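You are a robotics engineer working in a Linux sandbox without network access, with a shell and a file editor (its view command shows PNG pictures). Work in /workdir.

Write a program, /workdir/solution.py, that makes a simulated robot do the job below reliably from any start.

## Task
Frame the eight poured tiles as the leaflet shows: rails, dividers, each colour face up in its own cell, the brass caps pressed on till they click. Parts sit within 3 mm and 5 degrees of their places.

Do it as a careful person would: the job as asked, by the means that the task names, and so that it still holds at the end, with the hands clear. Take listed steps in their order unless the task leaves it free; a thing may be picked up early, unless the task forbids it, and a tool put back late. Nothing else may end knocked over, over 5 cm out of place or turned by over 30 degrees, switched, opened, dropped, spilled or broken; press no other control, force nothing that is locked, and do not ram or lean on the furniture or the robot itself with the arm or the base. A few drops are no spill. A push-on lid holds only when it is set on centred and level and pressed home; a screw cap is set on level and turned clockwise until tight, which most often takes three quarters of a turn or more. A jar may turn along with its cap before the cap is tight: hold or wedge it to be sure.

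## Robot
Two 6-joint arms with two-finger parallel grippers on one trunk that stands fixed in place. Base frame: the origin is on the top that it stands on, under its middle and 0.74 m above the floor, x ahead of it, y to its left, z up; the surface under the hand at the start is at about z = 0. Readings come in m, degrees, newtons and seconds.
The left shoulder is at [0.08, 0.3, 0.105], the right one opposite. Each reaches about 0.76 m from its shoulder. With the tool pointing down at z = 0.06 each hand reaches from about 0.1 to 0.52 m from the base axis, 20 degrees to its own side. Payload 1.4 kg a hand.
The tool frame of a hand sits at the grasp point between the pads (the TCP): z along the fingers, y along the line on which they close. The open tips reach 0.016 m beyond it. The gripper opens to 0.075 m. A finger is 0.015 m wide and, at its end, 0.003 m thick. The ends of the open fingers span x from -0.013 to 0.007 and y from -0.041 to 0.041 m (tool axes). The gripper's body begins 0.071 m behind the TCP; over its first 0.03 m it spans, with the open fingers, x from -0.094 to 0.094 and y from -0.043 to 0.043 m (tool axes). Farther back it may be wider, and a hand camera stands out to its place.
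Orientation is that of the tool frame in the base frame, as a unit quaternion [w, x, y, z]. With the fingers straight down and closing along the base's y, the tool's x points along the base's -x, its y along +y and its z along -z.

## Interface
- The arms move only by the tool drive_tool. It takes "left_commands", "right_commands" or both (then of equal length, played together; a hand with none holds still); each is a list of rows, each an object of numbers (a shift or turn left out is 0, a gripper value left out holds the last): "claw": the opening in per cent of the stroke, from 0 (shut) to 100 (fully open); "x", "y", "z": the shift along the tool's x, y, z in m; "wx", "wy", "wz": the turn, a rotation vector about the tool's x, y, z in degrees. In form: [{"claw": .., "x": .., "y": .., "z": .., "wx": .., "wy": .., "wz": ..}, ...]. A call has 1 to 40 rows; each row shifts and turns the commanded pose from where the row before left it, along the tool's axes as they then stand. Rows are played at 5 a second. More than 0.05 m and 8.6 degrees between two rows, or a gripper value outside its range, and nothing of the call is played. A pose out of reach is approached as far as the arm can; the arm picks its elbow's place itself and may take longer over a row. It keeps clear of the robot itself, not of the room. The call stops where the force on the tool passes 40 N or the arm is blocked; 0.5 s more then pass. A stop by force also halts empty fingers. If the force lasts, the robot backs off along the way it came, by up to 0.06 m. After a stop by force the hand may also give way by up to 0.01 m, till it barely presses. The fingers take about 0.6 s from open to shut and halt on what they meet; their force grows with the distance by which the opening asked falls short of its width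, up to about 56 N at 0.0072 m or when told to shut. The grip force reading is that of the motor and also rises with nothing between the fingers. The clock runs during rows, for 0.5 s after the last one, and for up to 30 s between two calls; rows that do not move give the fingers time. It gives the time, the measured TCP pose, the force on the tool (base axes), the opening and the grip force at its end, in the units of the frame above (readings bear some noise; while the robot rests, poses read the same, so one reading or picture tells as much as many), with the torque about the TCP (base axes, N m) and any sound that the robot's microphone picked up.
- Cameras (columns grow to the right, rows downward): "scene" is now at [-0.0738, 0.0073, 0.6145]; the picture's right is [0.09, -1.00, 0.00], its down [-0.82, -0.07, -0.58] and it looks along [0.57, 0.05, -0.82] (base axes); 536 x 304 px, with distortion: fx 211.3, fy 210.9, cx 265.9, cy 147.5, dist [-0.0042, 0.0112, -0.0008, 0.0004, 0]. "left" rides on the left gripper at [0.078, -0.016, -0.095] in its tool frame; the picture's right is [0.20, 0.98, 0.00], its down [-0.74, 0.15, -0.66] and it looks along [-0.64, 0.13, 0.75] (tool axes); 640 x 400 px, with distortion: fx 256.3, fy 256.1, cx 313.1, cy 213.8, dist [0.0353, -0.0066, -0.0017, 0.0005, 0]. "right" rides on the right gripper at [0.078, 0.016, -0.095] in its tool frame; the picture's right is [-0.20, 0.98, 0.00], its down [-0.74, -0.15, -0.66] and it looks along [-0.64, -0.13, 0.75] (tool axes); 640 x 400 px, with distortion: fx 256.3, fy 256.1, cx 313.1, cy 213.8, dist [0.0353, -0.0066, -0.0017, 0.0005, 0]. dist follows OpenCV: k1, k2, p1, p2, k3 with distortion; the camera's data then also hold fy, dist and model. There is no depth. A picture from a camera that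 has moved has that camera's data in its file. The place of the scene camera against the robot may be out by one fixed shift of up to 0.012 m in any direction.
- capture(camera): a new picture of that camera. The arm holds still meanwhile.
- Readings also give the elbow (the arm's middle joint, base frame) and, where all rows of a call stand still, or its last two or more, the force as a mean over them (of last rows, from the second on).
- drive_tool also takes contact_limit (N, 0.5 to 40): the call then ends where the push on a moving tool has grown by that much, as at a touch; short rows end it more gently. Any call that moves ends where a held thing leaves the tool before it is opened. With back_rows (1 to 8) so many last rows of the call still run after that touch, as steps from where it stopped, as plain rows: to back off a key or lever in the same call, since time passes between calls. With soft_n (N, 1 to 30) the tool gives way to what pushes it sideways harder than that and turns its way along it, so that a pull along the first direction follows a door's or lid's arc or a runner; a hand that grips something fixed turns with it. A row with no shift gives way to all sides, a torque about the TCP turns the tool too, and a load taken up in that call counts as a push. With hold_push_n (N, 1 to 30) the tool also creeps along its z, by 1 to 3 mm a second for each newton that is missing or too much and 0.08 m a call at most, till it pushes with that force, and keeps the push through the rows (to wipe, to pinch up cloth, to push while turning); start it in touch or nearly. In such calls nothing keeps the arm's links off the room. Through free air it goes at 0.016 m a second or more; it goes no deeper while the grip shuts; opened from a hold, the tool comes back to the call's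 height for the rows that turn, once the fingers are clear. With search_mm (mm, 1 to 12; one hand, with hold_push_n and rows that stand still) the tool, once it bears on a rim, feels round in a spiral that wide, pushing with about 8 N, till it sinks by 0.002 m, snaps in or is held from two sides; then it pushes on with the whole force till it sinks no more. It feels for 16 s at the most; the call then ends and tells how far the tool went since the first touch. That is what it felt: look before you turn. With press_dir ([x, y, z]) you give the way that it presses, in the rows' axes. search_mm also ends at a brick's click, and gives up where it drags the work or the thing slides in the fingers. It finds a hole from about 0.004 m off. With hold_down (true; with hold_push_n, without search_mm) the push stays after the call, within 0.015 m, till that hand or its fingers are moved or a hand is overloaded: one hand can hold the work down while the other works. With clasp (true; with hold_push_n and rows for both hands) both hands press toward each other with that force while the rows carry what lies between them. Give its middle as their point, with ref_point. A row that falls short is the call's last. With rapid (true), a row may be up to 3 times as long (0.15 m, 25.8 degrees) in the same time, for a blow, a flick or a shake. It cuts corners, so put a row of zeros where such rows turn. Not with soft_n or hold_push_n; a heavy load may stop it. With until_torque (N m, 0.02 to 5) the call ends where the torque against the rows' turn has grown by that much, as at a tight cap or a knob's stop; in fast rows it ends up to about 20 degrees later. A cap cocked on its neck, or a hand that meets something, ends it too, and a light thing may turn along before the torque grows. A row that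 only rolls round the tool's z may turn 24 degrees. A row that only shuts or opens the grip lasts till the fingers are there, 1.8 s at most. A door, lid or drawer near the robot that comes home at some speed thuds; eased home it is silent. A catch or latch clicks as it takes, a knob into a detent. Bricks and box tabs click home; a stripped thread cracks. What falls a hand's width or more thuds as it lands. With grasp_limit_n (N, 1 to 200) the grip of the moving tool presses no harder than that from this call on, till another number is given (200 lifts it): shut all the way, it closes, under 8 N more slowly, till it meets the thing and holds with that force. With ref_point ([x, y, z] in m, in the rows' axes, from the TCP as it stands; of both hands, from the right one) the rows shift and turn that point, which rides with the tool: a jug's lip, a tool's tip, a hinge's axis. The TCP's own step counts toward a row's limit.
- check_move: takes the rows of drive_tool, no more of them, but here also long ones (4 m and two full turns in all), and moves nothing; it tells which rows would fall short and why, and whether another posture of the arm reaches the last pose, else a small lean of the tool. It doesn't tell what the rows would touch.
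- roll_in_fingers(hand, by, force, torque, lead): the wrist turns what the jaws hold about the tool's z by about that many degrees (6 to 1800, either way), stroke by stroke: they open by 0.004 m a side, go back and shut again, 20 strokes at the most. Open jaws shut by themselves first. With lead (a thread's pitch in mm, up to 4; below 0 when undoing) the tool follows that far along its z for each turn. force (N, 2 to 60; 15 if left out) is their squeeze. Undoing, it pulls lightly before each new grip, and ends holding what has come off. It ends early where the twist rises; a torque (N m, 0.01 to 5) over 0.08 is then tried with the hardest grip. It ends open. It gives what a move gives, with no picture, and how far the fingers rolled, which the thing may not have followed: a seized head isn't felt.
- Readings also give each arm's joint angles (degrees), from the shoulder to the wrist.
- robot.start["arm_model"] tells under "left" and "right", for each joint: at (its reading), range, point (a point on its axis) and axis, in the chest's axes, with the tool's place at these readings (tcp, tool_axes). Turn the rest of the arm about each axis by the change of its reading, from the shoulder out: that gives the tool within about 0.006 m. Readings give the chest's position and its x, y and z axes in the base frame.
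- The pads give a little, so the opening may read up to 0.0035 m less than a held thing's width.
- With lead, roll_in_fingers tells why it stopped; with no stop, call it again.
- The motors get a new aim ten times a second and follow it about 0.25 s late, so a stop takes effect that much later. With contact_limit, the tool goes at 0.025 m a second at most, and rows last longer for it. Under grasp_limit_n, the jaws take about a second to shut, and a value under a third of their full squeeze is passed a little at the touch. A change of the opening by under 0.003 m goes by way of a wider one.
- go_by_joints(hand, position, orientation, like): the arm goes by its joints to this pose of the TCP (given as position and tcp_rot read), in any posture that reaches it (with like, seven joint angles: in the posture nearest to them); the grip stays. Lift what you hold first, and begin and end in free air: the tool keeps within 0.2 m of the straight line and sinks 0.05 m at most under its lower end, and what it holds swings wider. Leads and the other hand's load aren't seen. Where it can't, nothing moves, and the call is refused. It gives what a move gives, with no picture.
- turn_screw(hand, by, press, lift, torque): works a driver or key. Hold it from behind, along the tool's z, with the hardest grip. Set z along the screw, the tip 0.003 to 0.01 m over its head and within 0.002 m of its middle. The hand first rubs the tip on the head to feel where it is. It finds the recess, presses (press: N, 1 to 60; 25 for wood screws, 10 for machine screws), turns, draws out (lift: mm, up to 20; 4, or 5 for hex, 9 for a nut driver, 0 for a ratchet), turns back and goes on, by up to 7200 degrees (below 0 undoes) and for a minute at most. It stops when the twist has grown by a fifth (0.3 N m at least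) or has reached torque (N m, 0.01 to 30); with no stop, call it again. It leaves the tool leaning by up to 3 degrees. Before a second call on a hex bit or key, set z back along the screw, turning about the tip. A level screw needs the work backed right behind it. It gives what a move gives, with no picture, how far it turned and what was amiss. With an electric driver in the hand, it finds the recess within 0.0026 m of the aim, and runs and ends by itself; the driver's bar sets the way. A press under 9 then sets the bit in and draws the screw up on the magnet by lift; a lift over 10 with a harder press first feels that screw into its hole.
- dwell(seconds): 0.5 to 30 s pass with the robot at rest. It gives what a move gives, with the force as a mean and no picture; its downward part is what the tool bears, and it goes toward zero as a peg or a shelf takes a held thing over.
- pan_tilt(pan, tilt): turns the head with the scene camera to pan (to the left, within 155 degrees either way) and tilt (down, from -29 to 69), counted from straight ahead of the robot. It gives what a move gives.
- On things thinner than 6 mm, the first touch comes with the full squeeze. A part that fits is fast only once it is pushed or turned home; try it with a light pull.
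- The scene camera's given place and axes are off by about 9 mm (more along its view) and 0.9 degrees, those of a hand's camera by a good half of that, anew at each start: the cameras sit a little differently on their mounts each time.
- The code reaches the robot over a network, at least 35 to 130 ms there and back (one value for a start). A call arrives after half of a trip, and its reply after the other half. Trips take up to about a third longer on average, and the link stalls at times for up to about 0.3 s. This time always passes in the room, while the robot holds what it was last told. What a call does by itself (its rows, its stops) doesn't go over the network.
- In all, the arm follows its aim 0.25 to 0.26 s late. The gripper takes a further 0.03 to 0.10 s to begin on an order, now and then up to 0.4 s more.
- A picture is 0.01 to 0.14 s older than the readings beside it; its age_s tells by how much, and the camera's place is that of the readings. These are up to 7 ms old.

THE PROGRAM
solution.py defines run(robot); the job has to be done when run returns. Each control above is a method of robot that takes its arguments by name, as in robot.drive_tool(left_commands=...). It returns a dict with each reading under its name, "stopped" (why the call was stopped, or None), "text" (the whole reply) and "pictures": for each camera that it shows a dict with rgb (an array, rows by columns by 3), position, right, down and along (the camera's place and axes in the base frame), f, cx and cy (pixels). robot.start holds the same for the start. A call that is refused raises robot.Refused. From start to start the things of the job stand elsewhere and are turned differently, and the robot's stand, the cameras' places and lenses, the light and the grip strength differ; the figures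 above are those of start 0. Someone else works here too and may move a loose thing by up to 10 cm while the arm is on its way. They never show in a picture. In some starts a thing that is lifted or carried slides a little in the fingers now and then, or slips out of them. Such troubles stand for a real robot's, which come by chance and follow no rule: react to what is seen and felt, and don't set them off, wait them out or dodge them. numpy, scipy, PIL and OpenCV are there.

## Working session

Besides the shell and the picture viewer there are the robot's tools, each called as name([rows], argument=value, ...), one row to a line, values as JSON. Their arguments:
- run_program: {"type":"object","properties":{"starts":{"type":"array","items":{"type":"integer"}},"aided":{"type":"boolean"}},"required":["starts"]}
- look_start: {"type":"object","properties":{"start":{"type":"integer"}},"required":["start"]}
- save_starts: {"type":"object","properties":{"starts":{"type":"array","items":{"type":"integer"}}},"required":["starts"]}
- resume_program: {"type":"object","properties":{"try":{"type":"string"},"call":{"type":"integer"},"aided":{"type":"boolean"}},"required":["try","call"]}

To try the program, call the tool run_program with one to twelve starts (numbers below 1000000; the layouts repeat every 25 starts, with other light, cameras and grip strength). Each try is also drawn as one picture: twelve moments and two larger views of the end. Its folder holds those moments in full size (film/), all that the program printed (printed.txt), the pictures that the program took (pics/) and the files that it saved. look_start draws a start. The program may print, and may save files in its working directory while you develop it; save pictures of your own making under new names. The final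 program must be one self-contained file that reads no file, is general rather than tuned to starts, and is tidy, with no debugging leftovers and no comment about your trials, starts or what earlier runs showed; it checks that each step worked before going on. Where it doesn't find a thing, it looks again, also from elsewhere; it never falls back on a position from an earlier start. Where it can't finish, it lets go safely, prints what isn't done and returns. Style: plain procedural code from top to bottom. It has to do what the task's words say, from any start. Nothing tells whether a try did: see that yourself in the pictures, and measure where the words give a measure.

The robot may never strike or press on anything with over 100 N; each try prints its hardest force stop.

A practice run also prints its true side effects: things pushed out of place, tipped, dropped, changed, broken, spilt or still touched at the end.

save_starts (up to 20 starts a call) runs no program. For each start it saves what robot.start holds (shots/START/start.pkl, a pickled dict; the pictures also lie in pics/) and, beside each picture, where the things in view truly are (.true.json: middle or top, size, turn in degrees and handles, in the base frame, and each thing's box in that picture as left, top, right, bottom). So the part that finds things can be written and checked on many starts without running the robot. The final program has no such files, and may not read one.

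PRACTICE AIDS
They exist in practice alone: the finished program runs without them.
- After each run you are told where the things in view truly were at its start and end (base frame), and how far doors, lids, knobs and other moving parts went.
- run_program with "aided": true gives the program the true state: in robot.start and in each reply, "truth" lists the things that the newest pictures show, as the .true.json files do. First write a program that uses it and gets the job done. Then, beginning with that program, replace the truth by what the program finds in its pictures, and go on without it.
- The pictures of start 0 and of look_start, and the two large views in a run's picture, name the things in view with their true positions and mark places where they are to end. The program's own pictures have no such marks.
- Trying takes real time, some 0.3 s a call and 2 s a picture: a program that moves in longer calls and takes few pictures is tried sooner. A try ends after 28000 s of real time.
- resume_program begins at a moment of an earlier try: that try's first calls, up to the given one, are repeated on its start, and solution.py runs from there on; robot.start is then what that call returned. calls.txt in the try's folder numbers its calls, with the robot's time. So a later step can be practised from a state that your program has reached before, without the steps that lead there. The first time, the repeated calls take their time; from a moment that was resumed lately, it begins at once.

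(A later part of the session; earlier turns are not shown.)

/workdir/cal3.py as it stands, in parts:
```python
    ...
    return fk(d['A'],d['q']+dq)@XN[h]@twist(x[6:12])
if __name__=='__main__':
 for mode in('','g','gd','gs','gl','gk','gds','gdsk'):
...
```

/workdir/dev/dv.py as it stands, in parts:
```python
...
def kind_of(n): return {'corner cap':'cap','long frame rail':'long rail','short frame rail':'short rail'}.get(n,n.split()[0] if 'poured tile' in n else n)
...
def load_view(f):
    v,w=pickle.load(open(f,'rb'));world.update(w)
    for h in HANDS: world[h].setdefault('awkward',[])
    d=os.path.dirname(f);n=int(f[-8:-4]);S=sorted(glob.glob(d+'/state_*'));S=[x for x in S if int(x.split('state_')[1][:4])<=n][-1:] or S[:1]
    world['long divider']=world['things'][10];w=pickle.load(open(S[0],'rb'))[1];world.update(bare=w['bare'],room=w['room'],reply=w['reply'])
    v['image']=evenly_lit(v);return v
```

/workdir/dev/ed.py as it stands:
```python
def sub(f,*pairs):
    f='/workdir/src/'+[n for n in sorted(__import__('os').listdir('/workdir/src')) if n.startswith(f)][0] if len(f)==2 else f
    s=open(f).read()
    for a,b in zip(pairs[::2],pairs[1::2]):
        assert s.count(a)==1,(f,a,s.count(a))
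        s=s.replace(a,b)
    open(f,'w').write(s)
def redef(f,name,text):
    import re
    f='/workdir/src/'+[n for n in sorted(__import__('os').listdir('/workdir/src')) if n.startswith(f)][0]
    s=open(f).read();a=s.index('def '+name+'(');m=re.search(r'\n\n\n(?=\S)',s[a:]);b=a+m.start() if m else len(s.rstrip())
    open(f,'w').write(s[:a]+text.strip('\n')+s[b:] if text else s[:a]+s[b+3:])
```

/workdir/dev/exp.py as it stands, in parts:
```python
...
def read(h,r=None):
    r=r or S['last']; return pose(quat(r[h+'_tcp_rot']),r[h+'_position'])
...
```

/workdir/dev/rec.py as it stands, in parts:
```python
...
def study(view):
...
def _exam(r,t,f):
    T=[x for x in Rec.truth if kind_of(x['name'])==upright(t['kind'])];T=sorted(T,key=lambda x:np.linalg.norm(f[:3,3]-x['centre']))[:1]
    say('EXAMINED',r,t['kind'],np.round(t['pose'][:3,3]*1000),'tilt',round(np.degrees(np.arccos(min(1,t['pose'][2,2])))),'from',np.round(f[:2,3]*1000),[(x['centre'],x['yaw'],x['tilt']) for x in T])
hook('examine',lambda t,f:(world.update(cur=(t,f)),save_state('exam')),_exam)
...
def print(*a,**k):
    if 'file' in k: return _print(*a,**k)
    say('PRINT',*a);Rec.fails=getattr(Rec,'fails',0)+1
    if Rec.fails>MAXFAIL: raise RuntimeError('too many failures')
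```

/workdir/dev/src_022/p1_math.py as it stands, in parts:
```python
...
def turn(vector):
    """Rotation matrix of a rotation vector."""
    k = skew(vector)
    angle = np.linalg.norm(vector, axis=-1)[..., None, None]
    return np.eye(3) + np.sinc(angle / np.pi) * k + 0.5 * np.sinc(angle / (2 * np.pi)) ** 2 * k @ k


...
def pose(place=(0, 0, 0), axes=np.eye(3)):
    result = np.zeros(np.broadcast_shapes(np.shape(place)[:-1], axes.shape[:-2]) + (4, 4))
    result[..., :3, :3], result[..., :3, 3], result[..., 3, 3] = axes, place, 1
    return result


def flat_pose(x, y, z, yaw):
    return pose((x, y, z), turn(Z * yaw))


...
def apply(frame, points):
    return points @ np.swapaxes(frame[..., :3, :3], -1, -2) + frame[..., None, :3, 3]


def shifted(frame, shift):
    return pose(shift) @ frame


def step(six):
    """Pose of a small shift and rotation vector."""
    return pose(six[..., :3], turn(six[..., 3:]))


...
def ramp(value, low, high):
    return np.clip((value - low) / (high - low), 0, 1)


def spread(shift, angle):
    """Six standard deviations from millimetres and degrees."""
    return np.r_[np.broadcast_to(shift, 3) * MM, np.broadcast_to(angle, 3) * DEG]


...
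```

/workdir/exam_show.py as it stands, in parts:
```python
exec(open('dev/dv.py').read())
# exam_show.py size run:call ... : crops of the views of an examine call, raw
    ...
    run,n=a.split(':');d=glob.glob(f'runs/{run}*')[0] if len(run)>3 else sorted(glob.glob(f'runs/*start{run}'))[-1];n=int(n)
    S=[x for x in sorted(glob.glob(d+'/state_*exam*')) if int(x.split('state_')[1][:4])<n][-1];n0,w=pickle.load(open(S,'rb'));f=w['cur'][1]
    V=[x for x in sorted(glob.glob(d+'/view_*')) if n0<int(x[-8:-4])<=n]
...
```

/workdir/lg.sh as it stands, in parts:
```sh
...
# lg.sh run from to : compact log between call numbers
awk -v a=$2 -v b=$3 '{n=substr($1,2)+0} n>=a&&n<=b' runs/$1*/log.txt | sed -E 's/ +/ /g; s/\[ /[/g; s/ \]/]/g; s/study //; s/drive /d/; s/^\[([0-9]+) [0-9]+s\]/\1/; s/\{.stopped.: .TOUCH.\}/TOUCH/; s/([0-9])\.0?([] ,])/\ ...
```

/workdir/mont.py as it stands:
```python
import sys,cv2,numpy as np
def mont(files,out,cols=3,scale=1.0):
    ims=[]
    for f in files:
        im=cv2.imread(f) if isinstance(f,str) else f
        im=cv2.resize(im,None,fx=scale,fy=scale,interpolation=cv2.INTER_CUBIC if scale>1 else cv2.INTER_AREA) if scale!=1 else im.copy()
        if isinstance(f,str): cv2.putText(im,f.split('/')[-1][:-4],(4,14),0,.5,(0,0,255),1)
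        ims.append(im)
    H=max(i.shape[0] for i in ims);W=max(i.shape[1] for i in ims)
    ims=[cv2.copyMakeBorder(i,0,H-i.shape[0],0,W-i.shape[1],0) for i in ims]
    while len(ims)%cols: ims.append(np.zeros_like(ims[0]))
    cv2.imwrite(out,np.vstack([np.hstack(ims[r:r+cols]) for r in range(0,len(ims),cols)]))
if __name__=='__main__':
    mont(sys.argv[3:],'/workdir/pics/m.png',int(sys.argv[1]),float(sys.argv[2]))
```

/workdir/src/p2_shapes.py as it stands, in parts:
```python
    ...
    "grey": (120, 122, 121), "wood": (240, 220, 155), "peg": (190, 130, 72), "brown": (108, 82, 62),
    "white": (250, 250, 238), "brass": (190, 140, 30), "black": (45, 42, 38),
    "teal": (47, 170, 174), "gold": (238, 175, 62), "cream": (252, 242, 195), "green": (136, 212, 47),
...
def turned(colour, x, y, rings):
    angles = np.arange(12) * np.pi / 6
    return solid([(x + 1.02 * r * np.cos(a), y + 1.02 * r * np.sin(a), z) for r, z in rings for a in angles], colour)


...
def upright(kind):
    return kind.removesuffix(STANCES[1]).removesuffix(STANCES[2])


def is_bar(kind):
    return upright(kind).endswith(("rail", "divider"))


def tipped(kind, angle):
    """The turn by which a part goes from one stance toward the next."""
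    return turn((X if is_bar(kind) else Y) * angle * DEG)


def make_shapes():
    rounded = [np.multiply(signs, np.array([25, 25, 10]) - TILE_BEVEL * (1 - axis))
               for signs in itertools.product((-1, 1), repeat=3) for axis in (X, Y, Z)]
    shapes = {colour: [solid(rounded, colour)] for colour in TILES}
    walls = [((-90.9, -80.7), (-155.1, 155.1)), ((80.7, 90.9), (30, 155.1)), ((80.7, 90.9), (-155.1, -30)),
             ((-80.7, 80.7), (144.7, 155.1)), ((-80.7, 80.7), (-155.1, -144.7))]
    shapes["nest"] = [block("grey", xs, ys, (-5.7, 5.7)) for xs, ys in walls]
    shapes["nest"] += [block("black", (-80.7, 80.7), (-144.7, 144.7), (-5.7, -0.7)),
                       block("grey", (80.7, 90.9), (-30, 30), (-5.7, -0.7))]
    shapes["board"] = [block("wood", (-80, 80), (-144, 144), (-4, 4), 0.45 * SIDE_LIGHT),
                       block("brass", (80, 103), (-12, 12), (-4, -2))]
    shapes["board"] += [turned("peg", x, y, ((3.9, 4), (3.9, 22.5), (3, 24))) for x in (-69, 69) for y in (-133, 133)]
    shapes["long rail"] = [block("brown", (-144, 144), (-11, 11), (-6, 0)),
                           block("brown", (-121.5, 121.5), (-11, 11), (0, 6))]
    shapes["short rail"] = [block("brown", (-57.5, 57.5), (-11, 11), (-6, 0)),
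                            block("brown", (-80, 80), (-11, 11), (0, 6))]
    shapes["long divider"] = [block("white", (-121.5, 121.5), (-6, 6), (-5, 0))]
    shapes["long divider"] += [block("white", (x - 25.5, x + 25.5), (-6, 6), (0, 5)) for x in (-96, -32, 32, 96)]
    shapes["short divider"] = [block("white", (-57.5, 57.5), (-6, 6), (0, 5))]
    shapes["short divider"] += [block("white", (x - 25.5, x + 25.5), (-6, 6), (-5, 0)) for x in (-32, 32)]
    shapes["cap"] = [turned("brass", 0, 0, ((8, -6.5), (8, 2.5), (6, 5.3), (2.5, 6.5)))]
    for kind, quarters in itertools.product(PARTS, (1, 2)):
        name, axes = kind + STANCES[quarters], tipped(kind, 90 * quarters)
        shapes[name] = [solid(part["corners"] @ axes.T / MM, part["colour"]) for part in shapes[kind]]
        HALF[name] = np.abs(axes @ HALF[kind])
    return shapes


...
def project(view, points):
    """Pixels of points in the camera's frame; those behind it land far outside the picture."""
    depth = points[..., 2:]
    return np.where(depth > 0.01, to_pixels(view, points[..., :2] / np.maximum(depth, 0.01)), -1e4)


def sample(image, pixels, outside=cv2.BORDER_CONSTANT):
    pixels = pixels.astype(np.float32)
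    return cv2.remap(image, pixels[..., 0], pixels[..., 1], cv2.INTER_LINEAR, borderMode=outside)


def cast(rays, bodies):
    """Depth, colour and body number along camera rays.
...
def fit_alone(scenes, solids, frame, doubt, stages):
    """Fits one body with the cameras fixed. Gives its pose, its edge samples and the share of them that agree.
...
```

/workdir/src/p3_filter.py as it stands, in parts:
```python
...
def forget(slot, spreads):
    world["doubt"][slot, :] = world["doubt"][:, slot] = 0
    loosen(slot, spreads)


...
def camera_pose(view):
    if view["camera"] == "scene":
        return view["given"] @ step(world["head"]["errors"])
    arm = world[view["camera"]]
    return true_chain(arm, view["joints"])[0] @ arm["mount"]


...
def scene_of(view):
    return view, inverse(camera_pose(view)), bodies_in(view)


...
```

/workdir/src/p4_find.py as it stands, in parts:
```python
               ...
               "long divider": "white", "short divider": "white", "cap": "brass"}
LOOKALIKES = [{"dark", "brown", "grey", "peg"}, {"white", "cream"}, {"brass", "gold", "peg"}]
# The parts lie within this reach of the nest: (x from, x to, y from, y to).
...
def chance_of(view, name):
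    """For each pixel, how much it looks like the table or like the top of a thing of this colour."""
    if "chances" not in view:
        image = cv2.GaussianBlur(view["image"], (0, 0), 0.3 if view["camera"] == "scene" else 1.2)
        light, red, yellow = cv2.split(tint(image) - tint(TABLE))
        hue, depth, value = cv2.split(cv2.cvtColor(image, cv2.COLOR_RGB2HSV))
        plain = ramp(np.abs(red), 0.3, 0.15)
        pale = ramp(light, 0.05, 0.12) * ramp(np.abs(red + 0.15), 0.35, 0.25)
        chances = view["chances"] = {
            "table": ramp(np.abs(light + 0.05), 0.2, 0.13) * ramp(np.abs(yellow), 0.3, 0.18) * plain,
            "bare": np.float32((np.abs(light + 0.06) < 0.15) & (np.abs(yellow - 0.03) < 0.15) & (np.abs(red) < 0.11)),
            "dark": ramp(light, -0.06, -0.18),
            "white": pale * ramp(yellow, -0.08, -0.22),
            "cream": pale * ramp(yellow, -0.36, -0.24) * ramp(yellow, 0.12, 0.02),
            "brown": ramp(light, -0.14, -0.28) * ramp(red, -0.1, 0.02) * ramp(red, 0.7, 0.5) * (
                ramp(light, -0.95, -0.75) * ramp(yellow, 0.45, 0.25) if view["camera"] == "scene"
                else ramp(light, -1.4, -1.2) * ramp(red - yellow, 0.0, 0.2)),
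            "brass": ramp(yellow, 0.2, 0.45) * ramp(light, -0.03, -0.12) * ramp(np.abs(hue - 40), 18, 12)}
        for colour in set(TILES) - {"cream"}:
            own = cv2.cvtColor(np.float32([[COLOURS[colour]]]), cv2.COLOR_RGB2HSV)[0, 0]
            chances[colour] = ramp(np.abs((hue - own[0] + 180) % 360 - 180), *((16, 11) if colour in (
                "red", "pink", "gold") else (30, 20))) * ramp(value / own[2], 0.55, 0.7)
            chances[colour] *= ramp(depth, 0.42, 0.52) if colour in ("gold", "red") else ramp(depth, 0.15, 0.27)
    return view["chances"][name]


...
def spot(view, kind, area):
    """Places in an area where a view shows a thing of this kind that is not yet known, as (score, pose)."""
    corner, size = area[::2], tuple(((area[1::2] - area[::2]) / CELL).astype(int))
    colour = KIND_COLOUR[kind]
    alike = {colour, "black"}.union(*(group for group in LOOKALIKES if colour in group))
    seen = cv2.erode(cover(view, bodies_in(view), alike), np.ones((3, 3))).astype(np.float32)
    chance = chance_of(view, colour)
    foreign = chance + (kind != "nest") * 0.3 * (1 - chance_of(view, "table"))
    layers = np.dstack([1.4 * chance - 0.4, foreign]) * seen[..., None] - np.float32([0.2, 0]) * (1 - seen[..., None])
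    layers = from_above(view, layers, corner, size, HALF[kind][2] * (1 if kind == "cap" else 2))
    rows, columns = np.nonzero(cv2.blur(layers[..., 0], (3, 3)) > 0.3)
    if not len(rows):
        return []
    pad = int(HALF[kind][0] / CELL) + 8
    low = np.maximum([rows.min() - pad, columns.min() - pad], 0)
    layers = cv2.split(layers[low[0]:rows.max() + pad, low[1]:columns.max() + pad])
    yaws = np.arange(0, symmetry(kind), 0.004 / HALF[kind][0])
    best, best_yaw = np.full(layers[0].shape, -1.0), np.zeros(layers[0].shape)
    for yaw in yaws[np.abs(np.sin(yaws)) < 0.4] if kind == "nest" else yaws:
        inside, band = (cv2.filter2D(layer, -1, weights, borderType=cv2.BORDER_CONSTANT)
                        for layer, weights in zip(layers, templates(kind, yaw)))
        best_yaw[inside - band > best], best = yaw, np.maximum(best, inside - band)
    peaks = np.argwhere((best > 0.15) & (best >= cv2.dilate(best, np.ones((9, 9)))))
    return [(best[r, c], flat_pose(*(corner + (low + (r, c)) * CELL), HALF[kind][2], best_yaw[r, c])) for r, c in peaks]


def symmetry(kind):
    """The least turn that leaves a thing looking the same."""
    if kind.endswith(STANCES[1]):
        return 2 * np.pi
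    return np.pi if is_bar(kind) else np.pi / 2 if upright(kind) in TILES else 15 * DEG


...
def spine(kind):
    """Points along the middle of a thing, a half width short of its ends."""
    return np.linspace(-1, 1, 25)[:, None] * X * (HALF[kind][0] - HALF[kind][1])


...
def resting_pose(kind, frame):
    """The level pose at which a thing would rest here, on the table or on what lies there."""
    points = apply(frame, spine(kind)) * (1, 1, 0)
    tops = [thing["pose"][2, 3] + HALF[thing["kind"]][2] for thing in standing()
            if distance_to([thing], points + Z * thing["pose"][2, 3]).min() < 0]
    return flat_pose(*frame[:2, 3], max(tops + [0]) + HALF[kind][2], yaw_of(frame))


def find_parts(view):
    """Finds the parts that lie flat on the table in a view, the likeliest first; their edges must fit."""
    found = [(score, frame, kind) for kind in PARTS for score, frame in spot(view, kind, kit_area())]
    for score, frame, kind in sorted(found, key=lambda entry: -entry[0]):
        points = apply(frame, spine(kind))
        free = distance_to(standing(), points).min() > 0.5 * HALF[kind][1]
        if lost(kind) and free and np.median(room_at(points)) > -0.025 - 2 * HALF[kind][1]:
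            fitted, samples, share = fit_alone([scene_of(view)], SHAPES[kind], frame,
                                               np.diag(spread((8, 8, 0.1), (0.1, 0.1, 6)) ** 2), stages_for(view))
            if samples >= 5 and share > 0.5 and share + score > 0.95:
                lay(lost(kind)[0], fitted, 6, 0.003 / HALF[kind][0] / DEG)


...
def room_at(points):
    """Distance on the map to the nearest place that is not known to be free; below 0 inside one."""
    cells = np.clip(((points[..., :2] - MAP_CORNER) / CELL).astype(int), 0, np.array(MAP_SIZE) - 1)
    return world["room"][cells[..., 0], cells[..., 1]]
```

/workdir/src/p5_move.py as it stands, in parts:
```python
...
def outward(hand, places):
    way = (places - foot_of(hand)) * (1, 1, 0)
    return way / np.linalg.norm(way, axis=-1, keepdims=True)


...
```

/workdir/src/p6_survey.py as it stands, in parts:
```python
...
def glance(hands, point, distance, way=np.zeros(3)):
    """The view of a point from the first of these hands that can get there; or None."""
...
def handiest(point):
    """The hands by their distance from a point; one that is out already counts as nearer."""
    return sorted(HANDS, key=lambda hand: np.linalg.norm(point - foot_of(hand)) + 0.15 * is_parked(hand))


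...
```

View /workdir/pics/m2.png

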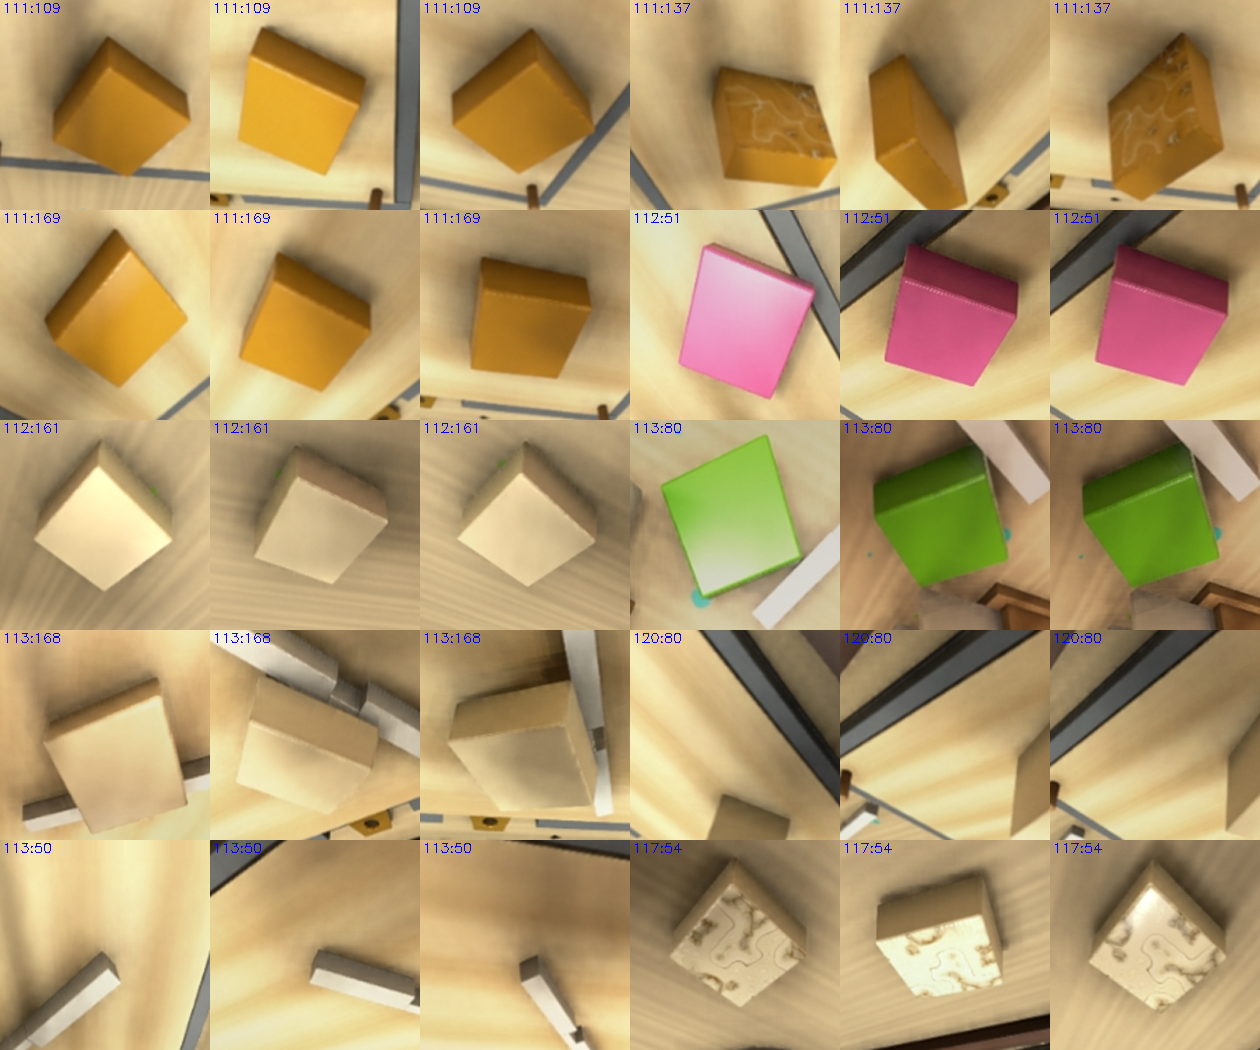

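View /workdir/pics/m.png

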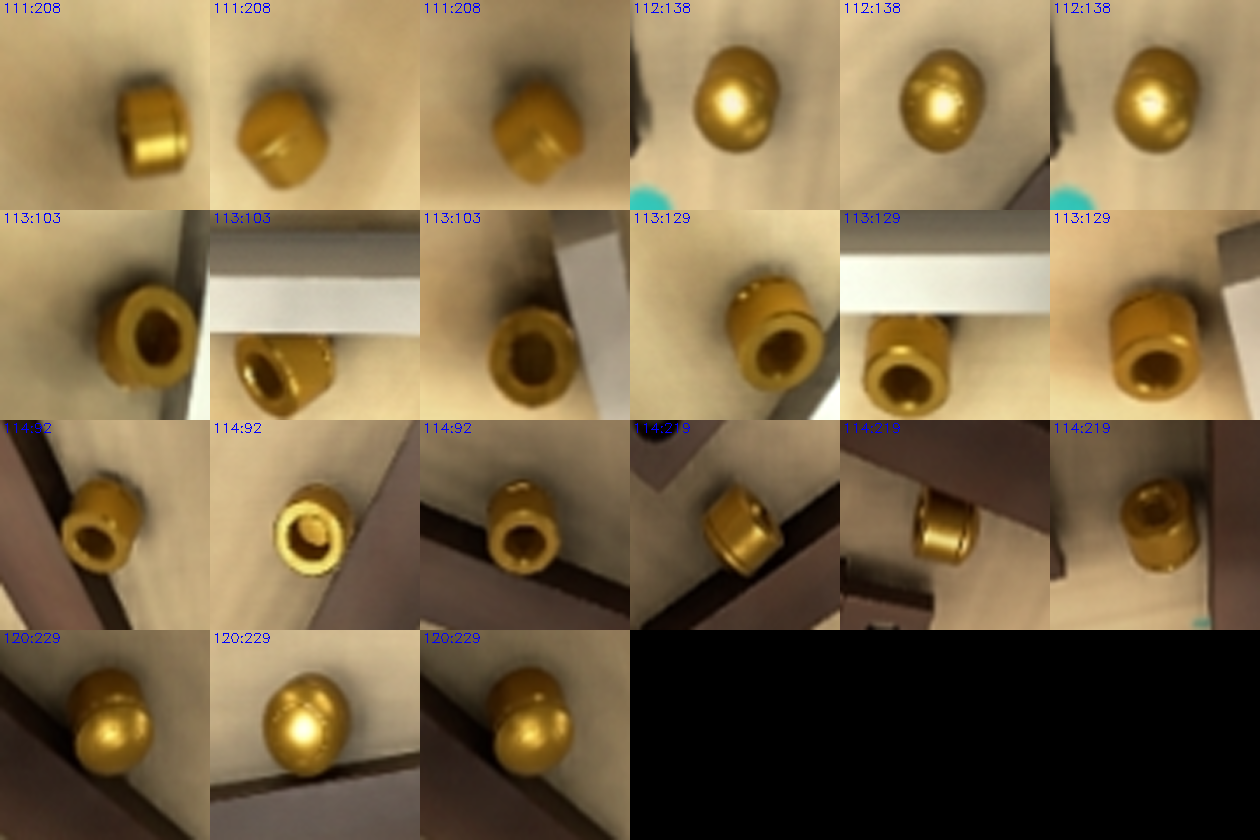

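```bash
cd /workdir; export OPENBLAS_NUM_THREADS=1; cat > t.py <<'E'
exec(open('/workdir/dev/ed.py').read())
sub('p2','''"black": (45, 42, 38),''','''"bore": (85, 55, 10), "black": (45, 42, 38),''',
'''(6, 5.3), (2.5, 6.5)))]''','''(6, 5.3), (2.5, 6.5))),
                     turned("bore", 0, 0, ((4.3, -6.55), (4.3, -6.45)))]''')
sub('p4','''        pale = ramp(light, 0.05, 0.12) * ramp(np.abs(red + 0.15), 0.35, 0.25)
''','''        pale, far = ramp(np.abs(red + 0.15), 0.35, 0.25), view["camera"] == "scene"
''','''"white": pale * ramp(yellow, -0.08, -0.22),''','''"white": pale * ramp(yellow, -0.08, -0.22) * (ramp(light, 0.05, 0.12) if far else ramp(light, -0.25, -0.1)),''',
'''"cream": pale * ramp(yellow''','''"cream": pale * ramp(light, 0.05, 0.12) * ramp(yellow''',
'''0.45, 0.25) if view["camera"] == "scene"''','''0.45, 0.25) if far''',
'''{"white", "cream"}, {"brass", "gold", "peg"}]''','''{"white", "cream", "grey"}, {"brass", "gold", "peg"}]''',
'''    colour = KIND_COLOUR[kind]
''','''    colour = KIND_COLOUR[upright(kind)]
''',
'''yaws = np.arange(0, symmetry(kind), 0.004 / HALF[kind][0])''','''yaws = np.arange(0, min(symmetry(kind), np.pi), 0.004 / HALF[kind].max())''',
'''    pad = int(HALF[kind][0] / CELL) + 8''','''    pad = int(HALF[kind].max() / CELL) + 8''',
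'''def find_parts(view):''','''def sightings(view, kind, area):
    """Like spot, for a thing that may also lie on the board or on other parts."""
    eye, found = camera_pose(view)[:3, 3], []
    for score, frame in spot(view, kind, area):
        rise = resting_pose(kind, frame)[2, 3] - frame[2, 3]
        frame = resting_pose(kind, shifted(frame, (eye - frame[:3, 3]) * rise / (eye[2] - HALF[kind][2])))
        if np.median(room_at(apply(frame, spine(kind)))) > -0.01:
            found.append((score, frame))
    return found


def find_parts(view):''')
redef('p6','examine','''
def swirls(scenes, frame):
    """How much pattern shows on the top face of a tile with this pose, in the view that has the most of it."""
    face, most = np.c_[(np.indices((37, 37)).reshape(2, -1).T - 18) * MM, np.full(37 * 37, 0.01)], 0
    for view, outer, others in scenes:
        points, light = apply(outer @ frame, face), np.log(view["image"].sum(2) + 30)
        lines = np.abs(cv2.GaussianBlur(light, (0, 0), 1) - cv2.GaussianBlur(light, (0, 0), 2.5))
        hidden = cast(points[:, :2] / points[:, 2:], others)[0] < points[:, 2]
        if -(outer @ frame)[:3, 2] @ points[0] > 0.25 * np.linalg.norm(points[0]) and hidden.mean() < 0.1:
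            most = max(most, np.median(sample(lines, project(view, points)[None])))
    return most


def fit_stance(scenes, kind, starts):
    """The best fit of a thing in one stance from these starts, as (merit, share of edges that agree, kind, pose)."""
    sway = 0.005 / HALF[kind].max() / DEG
    doubt = np.diag(spread(5, (10 if is_bar(kind) else sway, sway, sway)) ** 2)
    for stages, kept in ((((14, 2), (7, 1)), 3), (((6, 1), (3, 1), (3, 1)), 1)):
        fits = [fit_alone(scenes, SHAPES[kind], start, doubt, stages) for start in starts]
        fits = sorted(((count * (share - 0.4), share, kind, frame) for frame, count, share in fits), key=lambda fit: -fit[0])
        starts = [fit[3] for fit in fits[:kept]]
    return fits[0]


def best_stance(part, scenes, frame):
    """How a part lies near a pose, from several views: the share of edges that agree, its kind and its pose."""
    random, area, fits = world["random"], np.repeat(frame[:2, 3], 2) + np.array([-1, 1, -1, 1]) * (HALF[part][0] + 0.06), []
    for kind in (part, part + STANCES[1]):
        seen = [max(sightings(view, kind, area), key=lambda entry: entry[0], default=(0, frame))[1] for view, _, _ in scenes]
        scatter = spread(3, (4, 0.005 / HALF[kind].max() / DEG, 0.003 / HALF[kind].max() / DEG))
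        starts = [resting_pose(kind, guess) @ step(scatter * random.normal(size=6) * (number > 0))
                  for guess in seen + [frame] for number in range(5)]
        fits.append(fit_stance(scenes, kind, starts))
    best = max(fits, key=lambda fit: fit[0])
    for kind in [part + stance for stance in STANCES]:
        level = best[3] @ pose(Z * (HALF[kind][2] - HALF[best[2]][2]))
        yaws = np.arange(0, symmetry(kind) - 0.01, np.pi / 6 if part == "cap" else np.pi)
        fits += [fit_stance(scenes, kind, [level @ flat_pose(0, 0, 0, yaw)]) for yaw in yaws]
    world["fits"] = fits
    _, share, kind, frame = max(fits, key=lambda fit: fit[0])
    return share, kind, frame


def examine(thing, frame):
    """Looks from three sides at what may be a lost part. Notes how it lies, if the edges of some stance fit."""
    part, middle, scenes = upright(thing["kind"]), frame[:3, 3], []
    hands, end = handiest(middle), frame[:3, 0] * max(HALF[part][0] - 0.04, 0)
    way = outward(hands[0], middle)
    side = frame[:3, 1] if is_bar(part) else np.cross(Z, way)
    for point, way in ((middle + end, side), (middle - end, -side), (middle, way * (not is_bar(part)))):
        view = glance(hands, point, 0.07 if part == "cap" else 0.11, way) or glance(hands, point, 0.2, way)
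        scenes += [scene_of(view)] if view else []
    share, kind, fitted = best_stance(part, scenes, frame) if scenes else (0, part, frame)
    if share > 0.5:
        thing.update(kind=kind, state="loose", pose=fitted)
        forget(thing["slot"], spread(1, (1.5, 0.001 / HALF[part][0] / DEG, 0.001 / HALF[part][0] / DEG)))
    return share > 0.5
''')
E
python3 t.py; cat > exam_test.py <<'E'
exec(open('dev/dv.py').read())
def cases(pat):
    for d in sorted(glob.glob(f'runs/{pat}')):
        L=[int(l[1:].split()[0]) for l in open(d+'/log.txt') if 'EXAMINED' in l]
        for S in sorted(glob.glob(d+'/state_*exam*')):
            n0=int(S.split('state_')[1][:4]);n=[x for x in L if x>n0]
            if n: yield d,S,n0,n[0]
def load_case(d,S,n0,n):
    _,w=pickle.load(open(S,'rb'));t,f=w['cur'];scenes=[];T=[]
    for x in [x for x in sorted(glob.glob(d+'/view_*')) if n0<int(x[-8:-4])<=n]:
        v=load_view(x);study(v);scenes.append(scene_of(v));T+=v['truth']
    part=upright(t['kind']);T=sorted([x for x in T if kind_of(x['name'])==part],key=lambda x:np.linalg.norm(f[:3,3]-x['centre']))[:1]
    return part,scenes,f,T and (T[0] if np.linalg.norm(f[:3,3]-T[0]['centre'])<.09 else None)
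if __name__=='__main__':
  for i,(d,S,n0,n) in enumerate(cases(sys.argv[1])):
    if i%int(sys.argv[2])!=int(sys.argv[3]): continue
    part=upright(pickle.load(open(S,'rb'))[1]['cur'][0]['kind'])
    if len(sys.argv)>4 and not any(a in part or a=='tile' and part in TILES or a==f'{d[-3:]}:{n}' for a in sys.argv[4:]): continue
    part,scenes,f,T=load_case(d,S,n0,n)
    if not scenes: continue
    t0=time.time();share,kind,F=best_stance(part,scenes,f)
    M=[max((x[0] for x in world['fits'] if x[2]==part+s),default=0) for s in STANCES]
    ex=''
    if part in TILES:
        U=F@pose(axes=tipped(part,-90*(kind.endswith(STANCES[1]))));ex=f"sw {swirls(scenes,U)*1000:.1f} {swirls(scenes,U@pose(axes=turn(X*np.pi)))*1000:.1f}"
    print(f"{d[-3:]}:{n} {part} {STANCES.index(kind[len(part):])} {share:.2f} {np.round(M).astype(int)} z{F[2,3]*1000:.0f} t{np.degrees(np.arccos(min(1,F[2,2]))):.0f} | "+(f"z{T['centre'][2]*1000:.0f} t{T['tilt']}" if T else '-'),ex,flush=True)
    pickle.dump((kind,F),open(f'{d}/fit_{n}.pkl','wb'))
E
time (python3 exam_test.py '023*' 2 0 > a.txt & python3 exam_test.py '023*' 2 1 > b.txt; wait); cat a.txt b.txt | sort -k2,3 -s
```

```text
120:229 cap 0 0.96 [27 27 17] z8 t6 | - 
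111:208 cap 1 0.92 [22 31 28] z20 t7 | - 
113:129 cap 1 0.91 [23 54 22] z19 t89 | - 
114:219 cap 1 0.80 [15 30 16] z8 t8 | - 
112:138 cap 1 0.84 [31 39 30] z6 t15 | - 
113:103 cap 1 0.84 [18 47 12] z21 t52 | - 
114:92 cap 2 0.75 [13 15 31] z7 t3 | - 
112:217 cream 0 0.58 [36  6 34] z9 t13 | - sw 2.3 0.0
120:51 cream 0 0.88 [137  -5 135] z23 t1 | z23 t180 sw 1.5 0.0
120:80 cream 0 0.51 [23 18 13] z15 t27 | z38 t90 sw 5.0 0.0
112:199 cream 1 0.45 [-12  14 -57] z36 t12 | - sw 5.1 0.0
113:197 cream 1 0.45 [-12  11 -48] z34 t5 | - sw 4.3 0.0
113:211 cream 1 0.87 [ -9 133 -16] z38 t1 | z38 t90 sw 0.0 6.3
112:193 cream 1 0.48 [ -2  19 -40] z35 t9 | - sw 1.5 0.0
112:211 cream 1 0.92 [-10  99 -11] z25 t1 | z25 t90 sw 2.7 0.0
113:203 cream 1 0.39 [-23  -2 -44] z38 t21 | z38 t90 sw 0.0 3.1
113:221 cream 1 0.40 [ -1   1 -17] z39 t8 | - sw 0.0 16.9
112:161 cream 2 0.84 [140  -6 142] z10 t0 | z10 t180 sw 1.5 0.0
113:168 cream 2 0.86 [154 -13 156] z30 t15 | z29 t164 sw 3.2 0.0
117:54 cream 2 0.82 [135   1 137] z10 t0 | z10 t0 sw 16.2 0.0
117:159 gold 0 0.95 [179  48 173] z23 t1 | z23 t0 sw 22.3 0.0
120:190 gold 0 0.90 [138   4 129] z22 t1 | z23 t2 sw 21.5 0.0
112:342 gold 0 0.85 [150  21 145] z22 t5 | z22 t5 sw 20.4 0.0
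111:137 gold 1 0.94 [-14 150 -33] z38 t0 | z38 t90 sw 0.0 16.2
114:51 gold 2 0.97 [144  24 148] z23 t0 | z23 t0 sw 23.7 0.0
111:109 gold 2 1.00 [170  -4 172] z23 t0 | z23 t180 sw 1.8 0.0
111:169 gold 2 0.98 [181  -4 184] z23 t0 | z23 t180 sw 1.8 0.0
113:80 green 0 0.83 [119   4 118] z10 t0 | z10 t180 sw 1.8 0.0
112:251 long divider 1 0.46 [-14  25 -20] z6 t11 | - 
117:77 long divider 0 0.97 [288 120 197] z18 t0 | z18 t0 
120:113 long divider 0 0.47 [ 36 -17  29] z6 t1 | - 
120:128 long divider 0 0.92 [383 149 320] z18 t0 | z18 t0 
112:244 long divider 0 0.33 [-30 -45 -93] z0 t1 | - 
112:259 long divider 0 0.96 [399 213 322] z18 t0 | z18 t0 
120:120 long divider 1 0.11 [-143 -124 -138] z11 t7 | - 
114:125 long rail 0 0.99 [272 106 211] z19 t0 | z19 t0 
120:252 long rail 2 0.94 [196 124 272] z19 t1 | z19 t180 
120:306 long rail 2 0.97 [203 124 215] z7 t1 | z6 t180 
111:241 long rail 0 1.00 [291 133 255] z7 t0 | z6 t0 
117:203 long rail 0 0.99 [206 131 170] z6 t0 | z6 t0 
120:280 long rail 1 0.80 [238 268 262] z6 t35 | z6 t180 
120:333 long rail 0 0.97 [249 101 196] z6 t0 | - 
112:51 pink 0 0.97 [152   9 152] z23 t1 | z23 t180 sw 1.3 0.0
112:88 pink 1 0.98 [-12 160 -21] z39 t0 | z38 t90 sw 7.1 0.0
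111:264 short divider 0 0.47 [20 15 -8] z5 t7 | z5 t0 
111:278 short divider 0 0.96 [203  95 200] z18 t0 | z18 t0 
113:50 short divider 1 0.91 [ 87 125  73] z19 t1 | z19 t90 
111:270 short divider 1 0.83 [76 97 62] z5 t37 | z5 t0 
113:56 short divider 0 0.63 [73 38 62] z13 t15 | - 
114:165 short divider 0 0.93 [156  37 141] z18 t1 | z18 t0 
111:65 short rail 0 0.96 [215 116 166] z19 t0 | z19 t0 
112:301 short rail 1 0.89 [225 253  27] z21 t46 | z19 t0 
117:118 short rail 0 0.98 [252 187 200] z19 t0 | z19 t0 
120:165 short rail 0 0.96 [224  85 163] z6 t0 | z6 t0 
real	4m44.925s
user	9m10.900s
sys	0m1.692s
```

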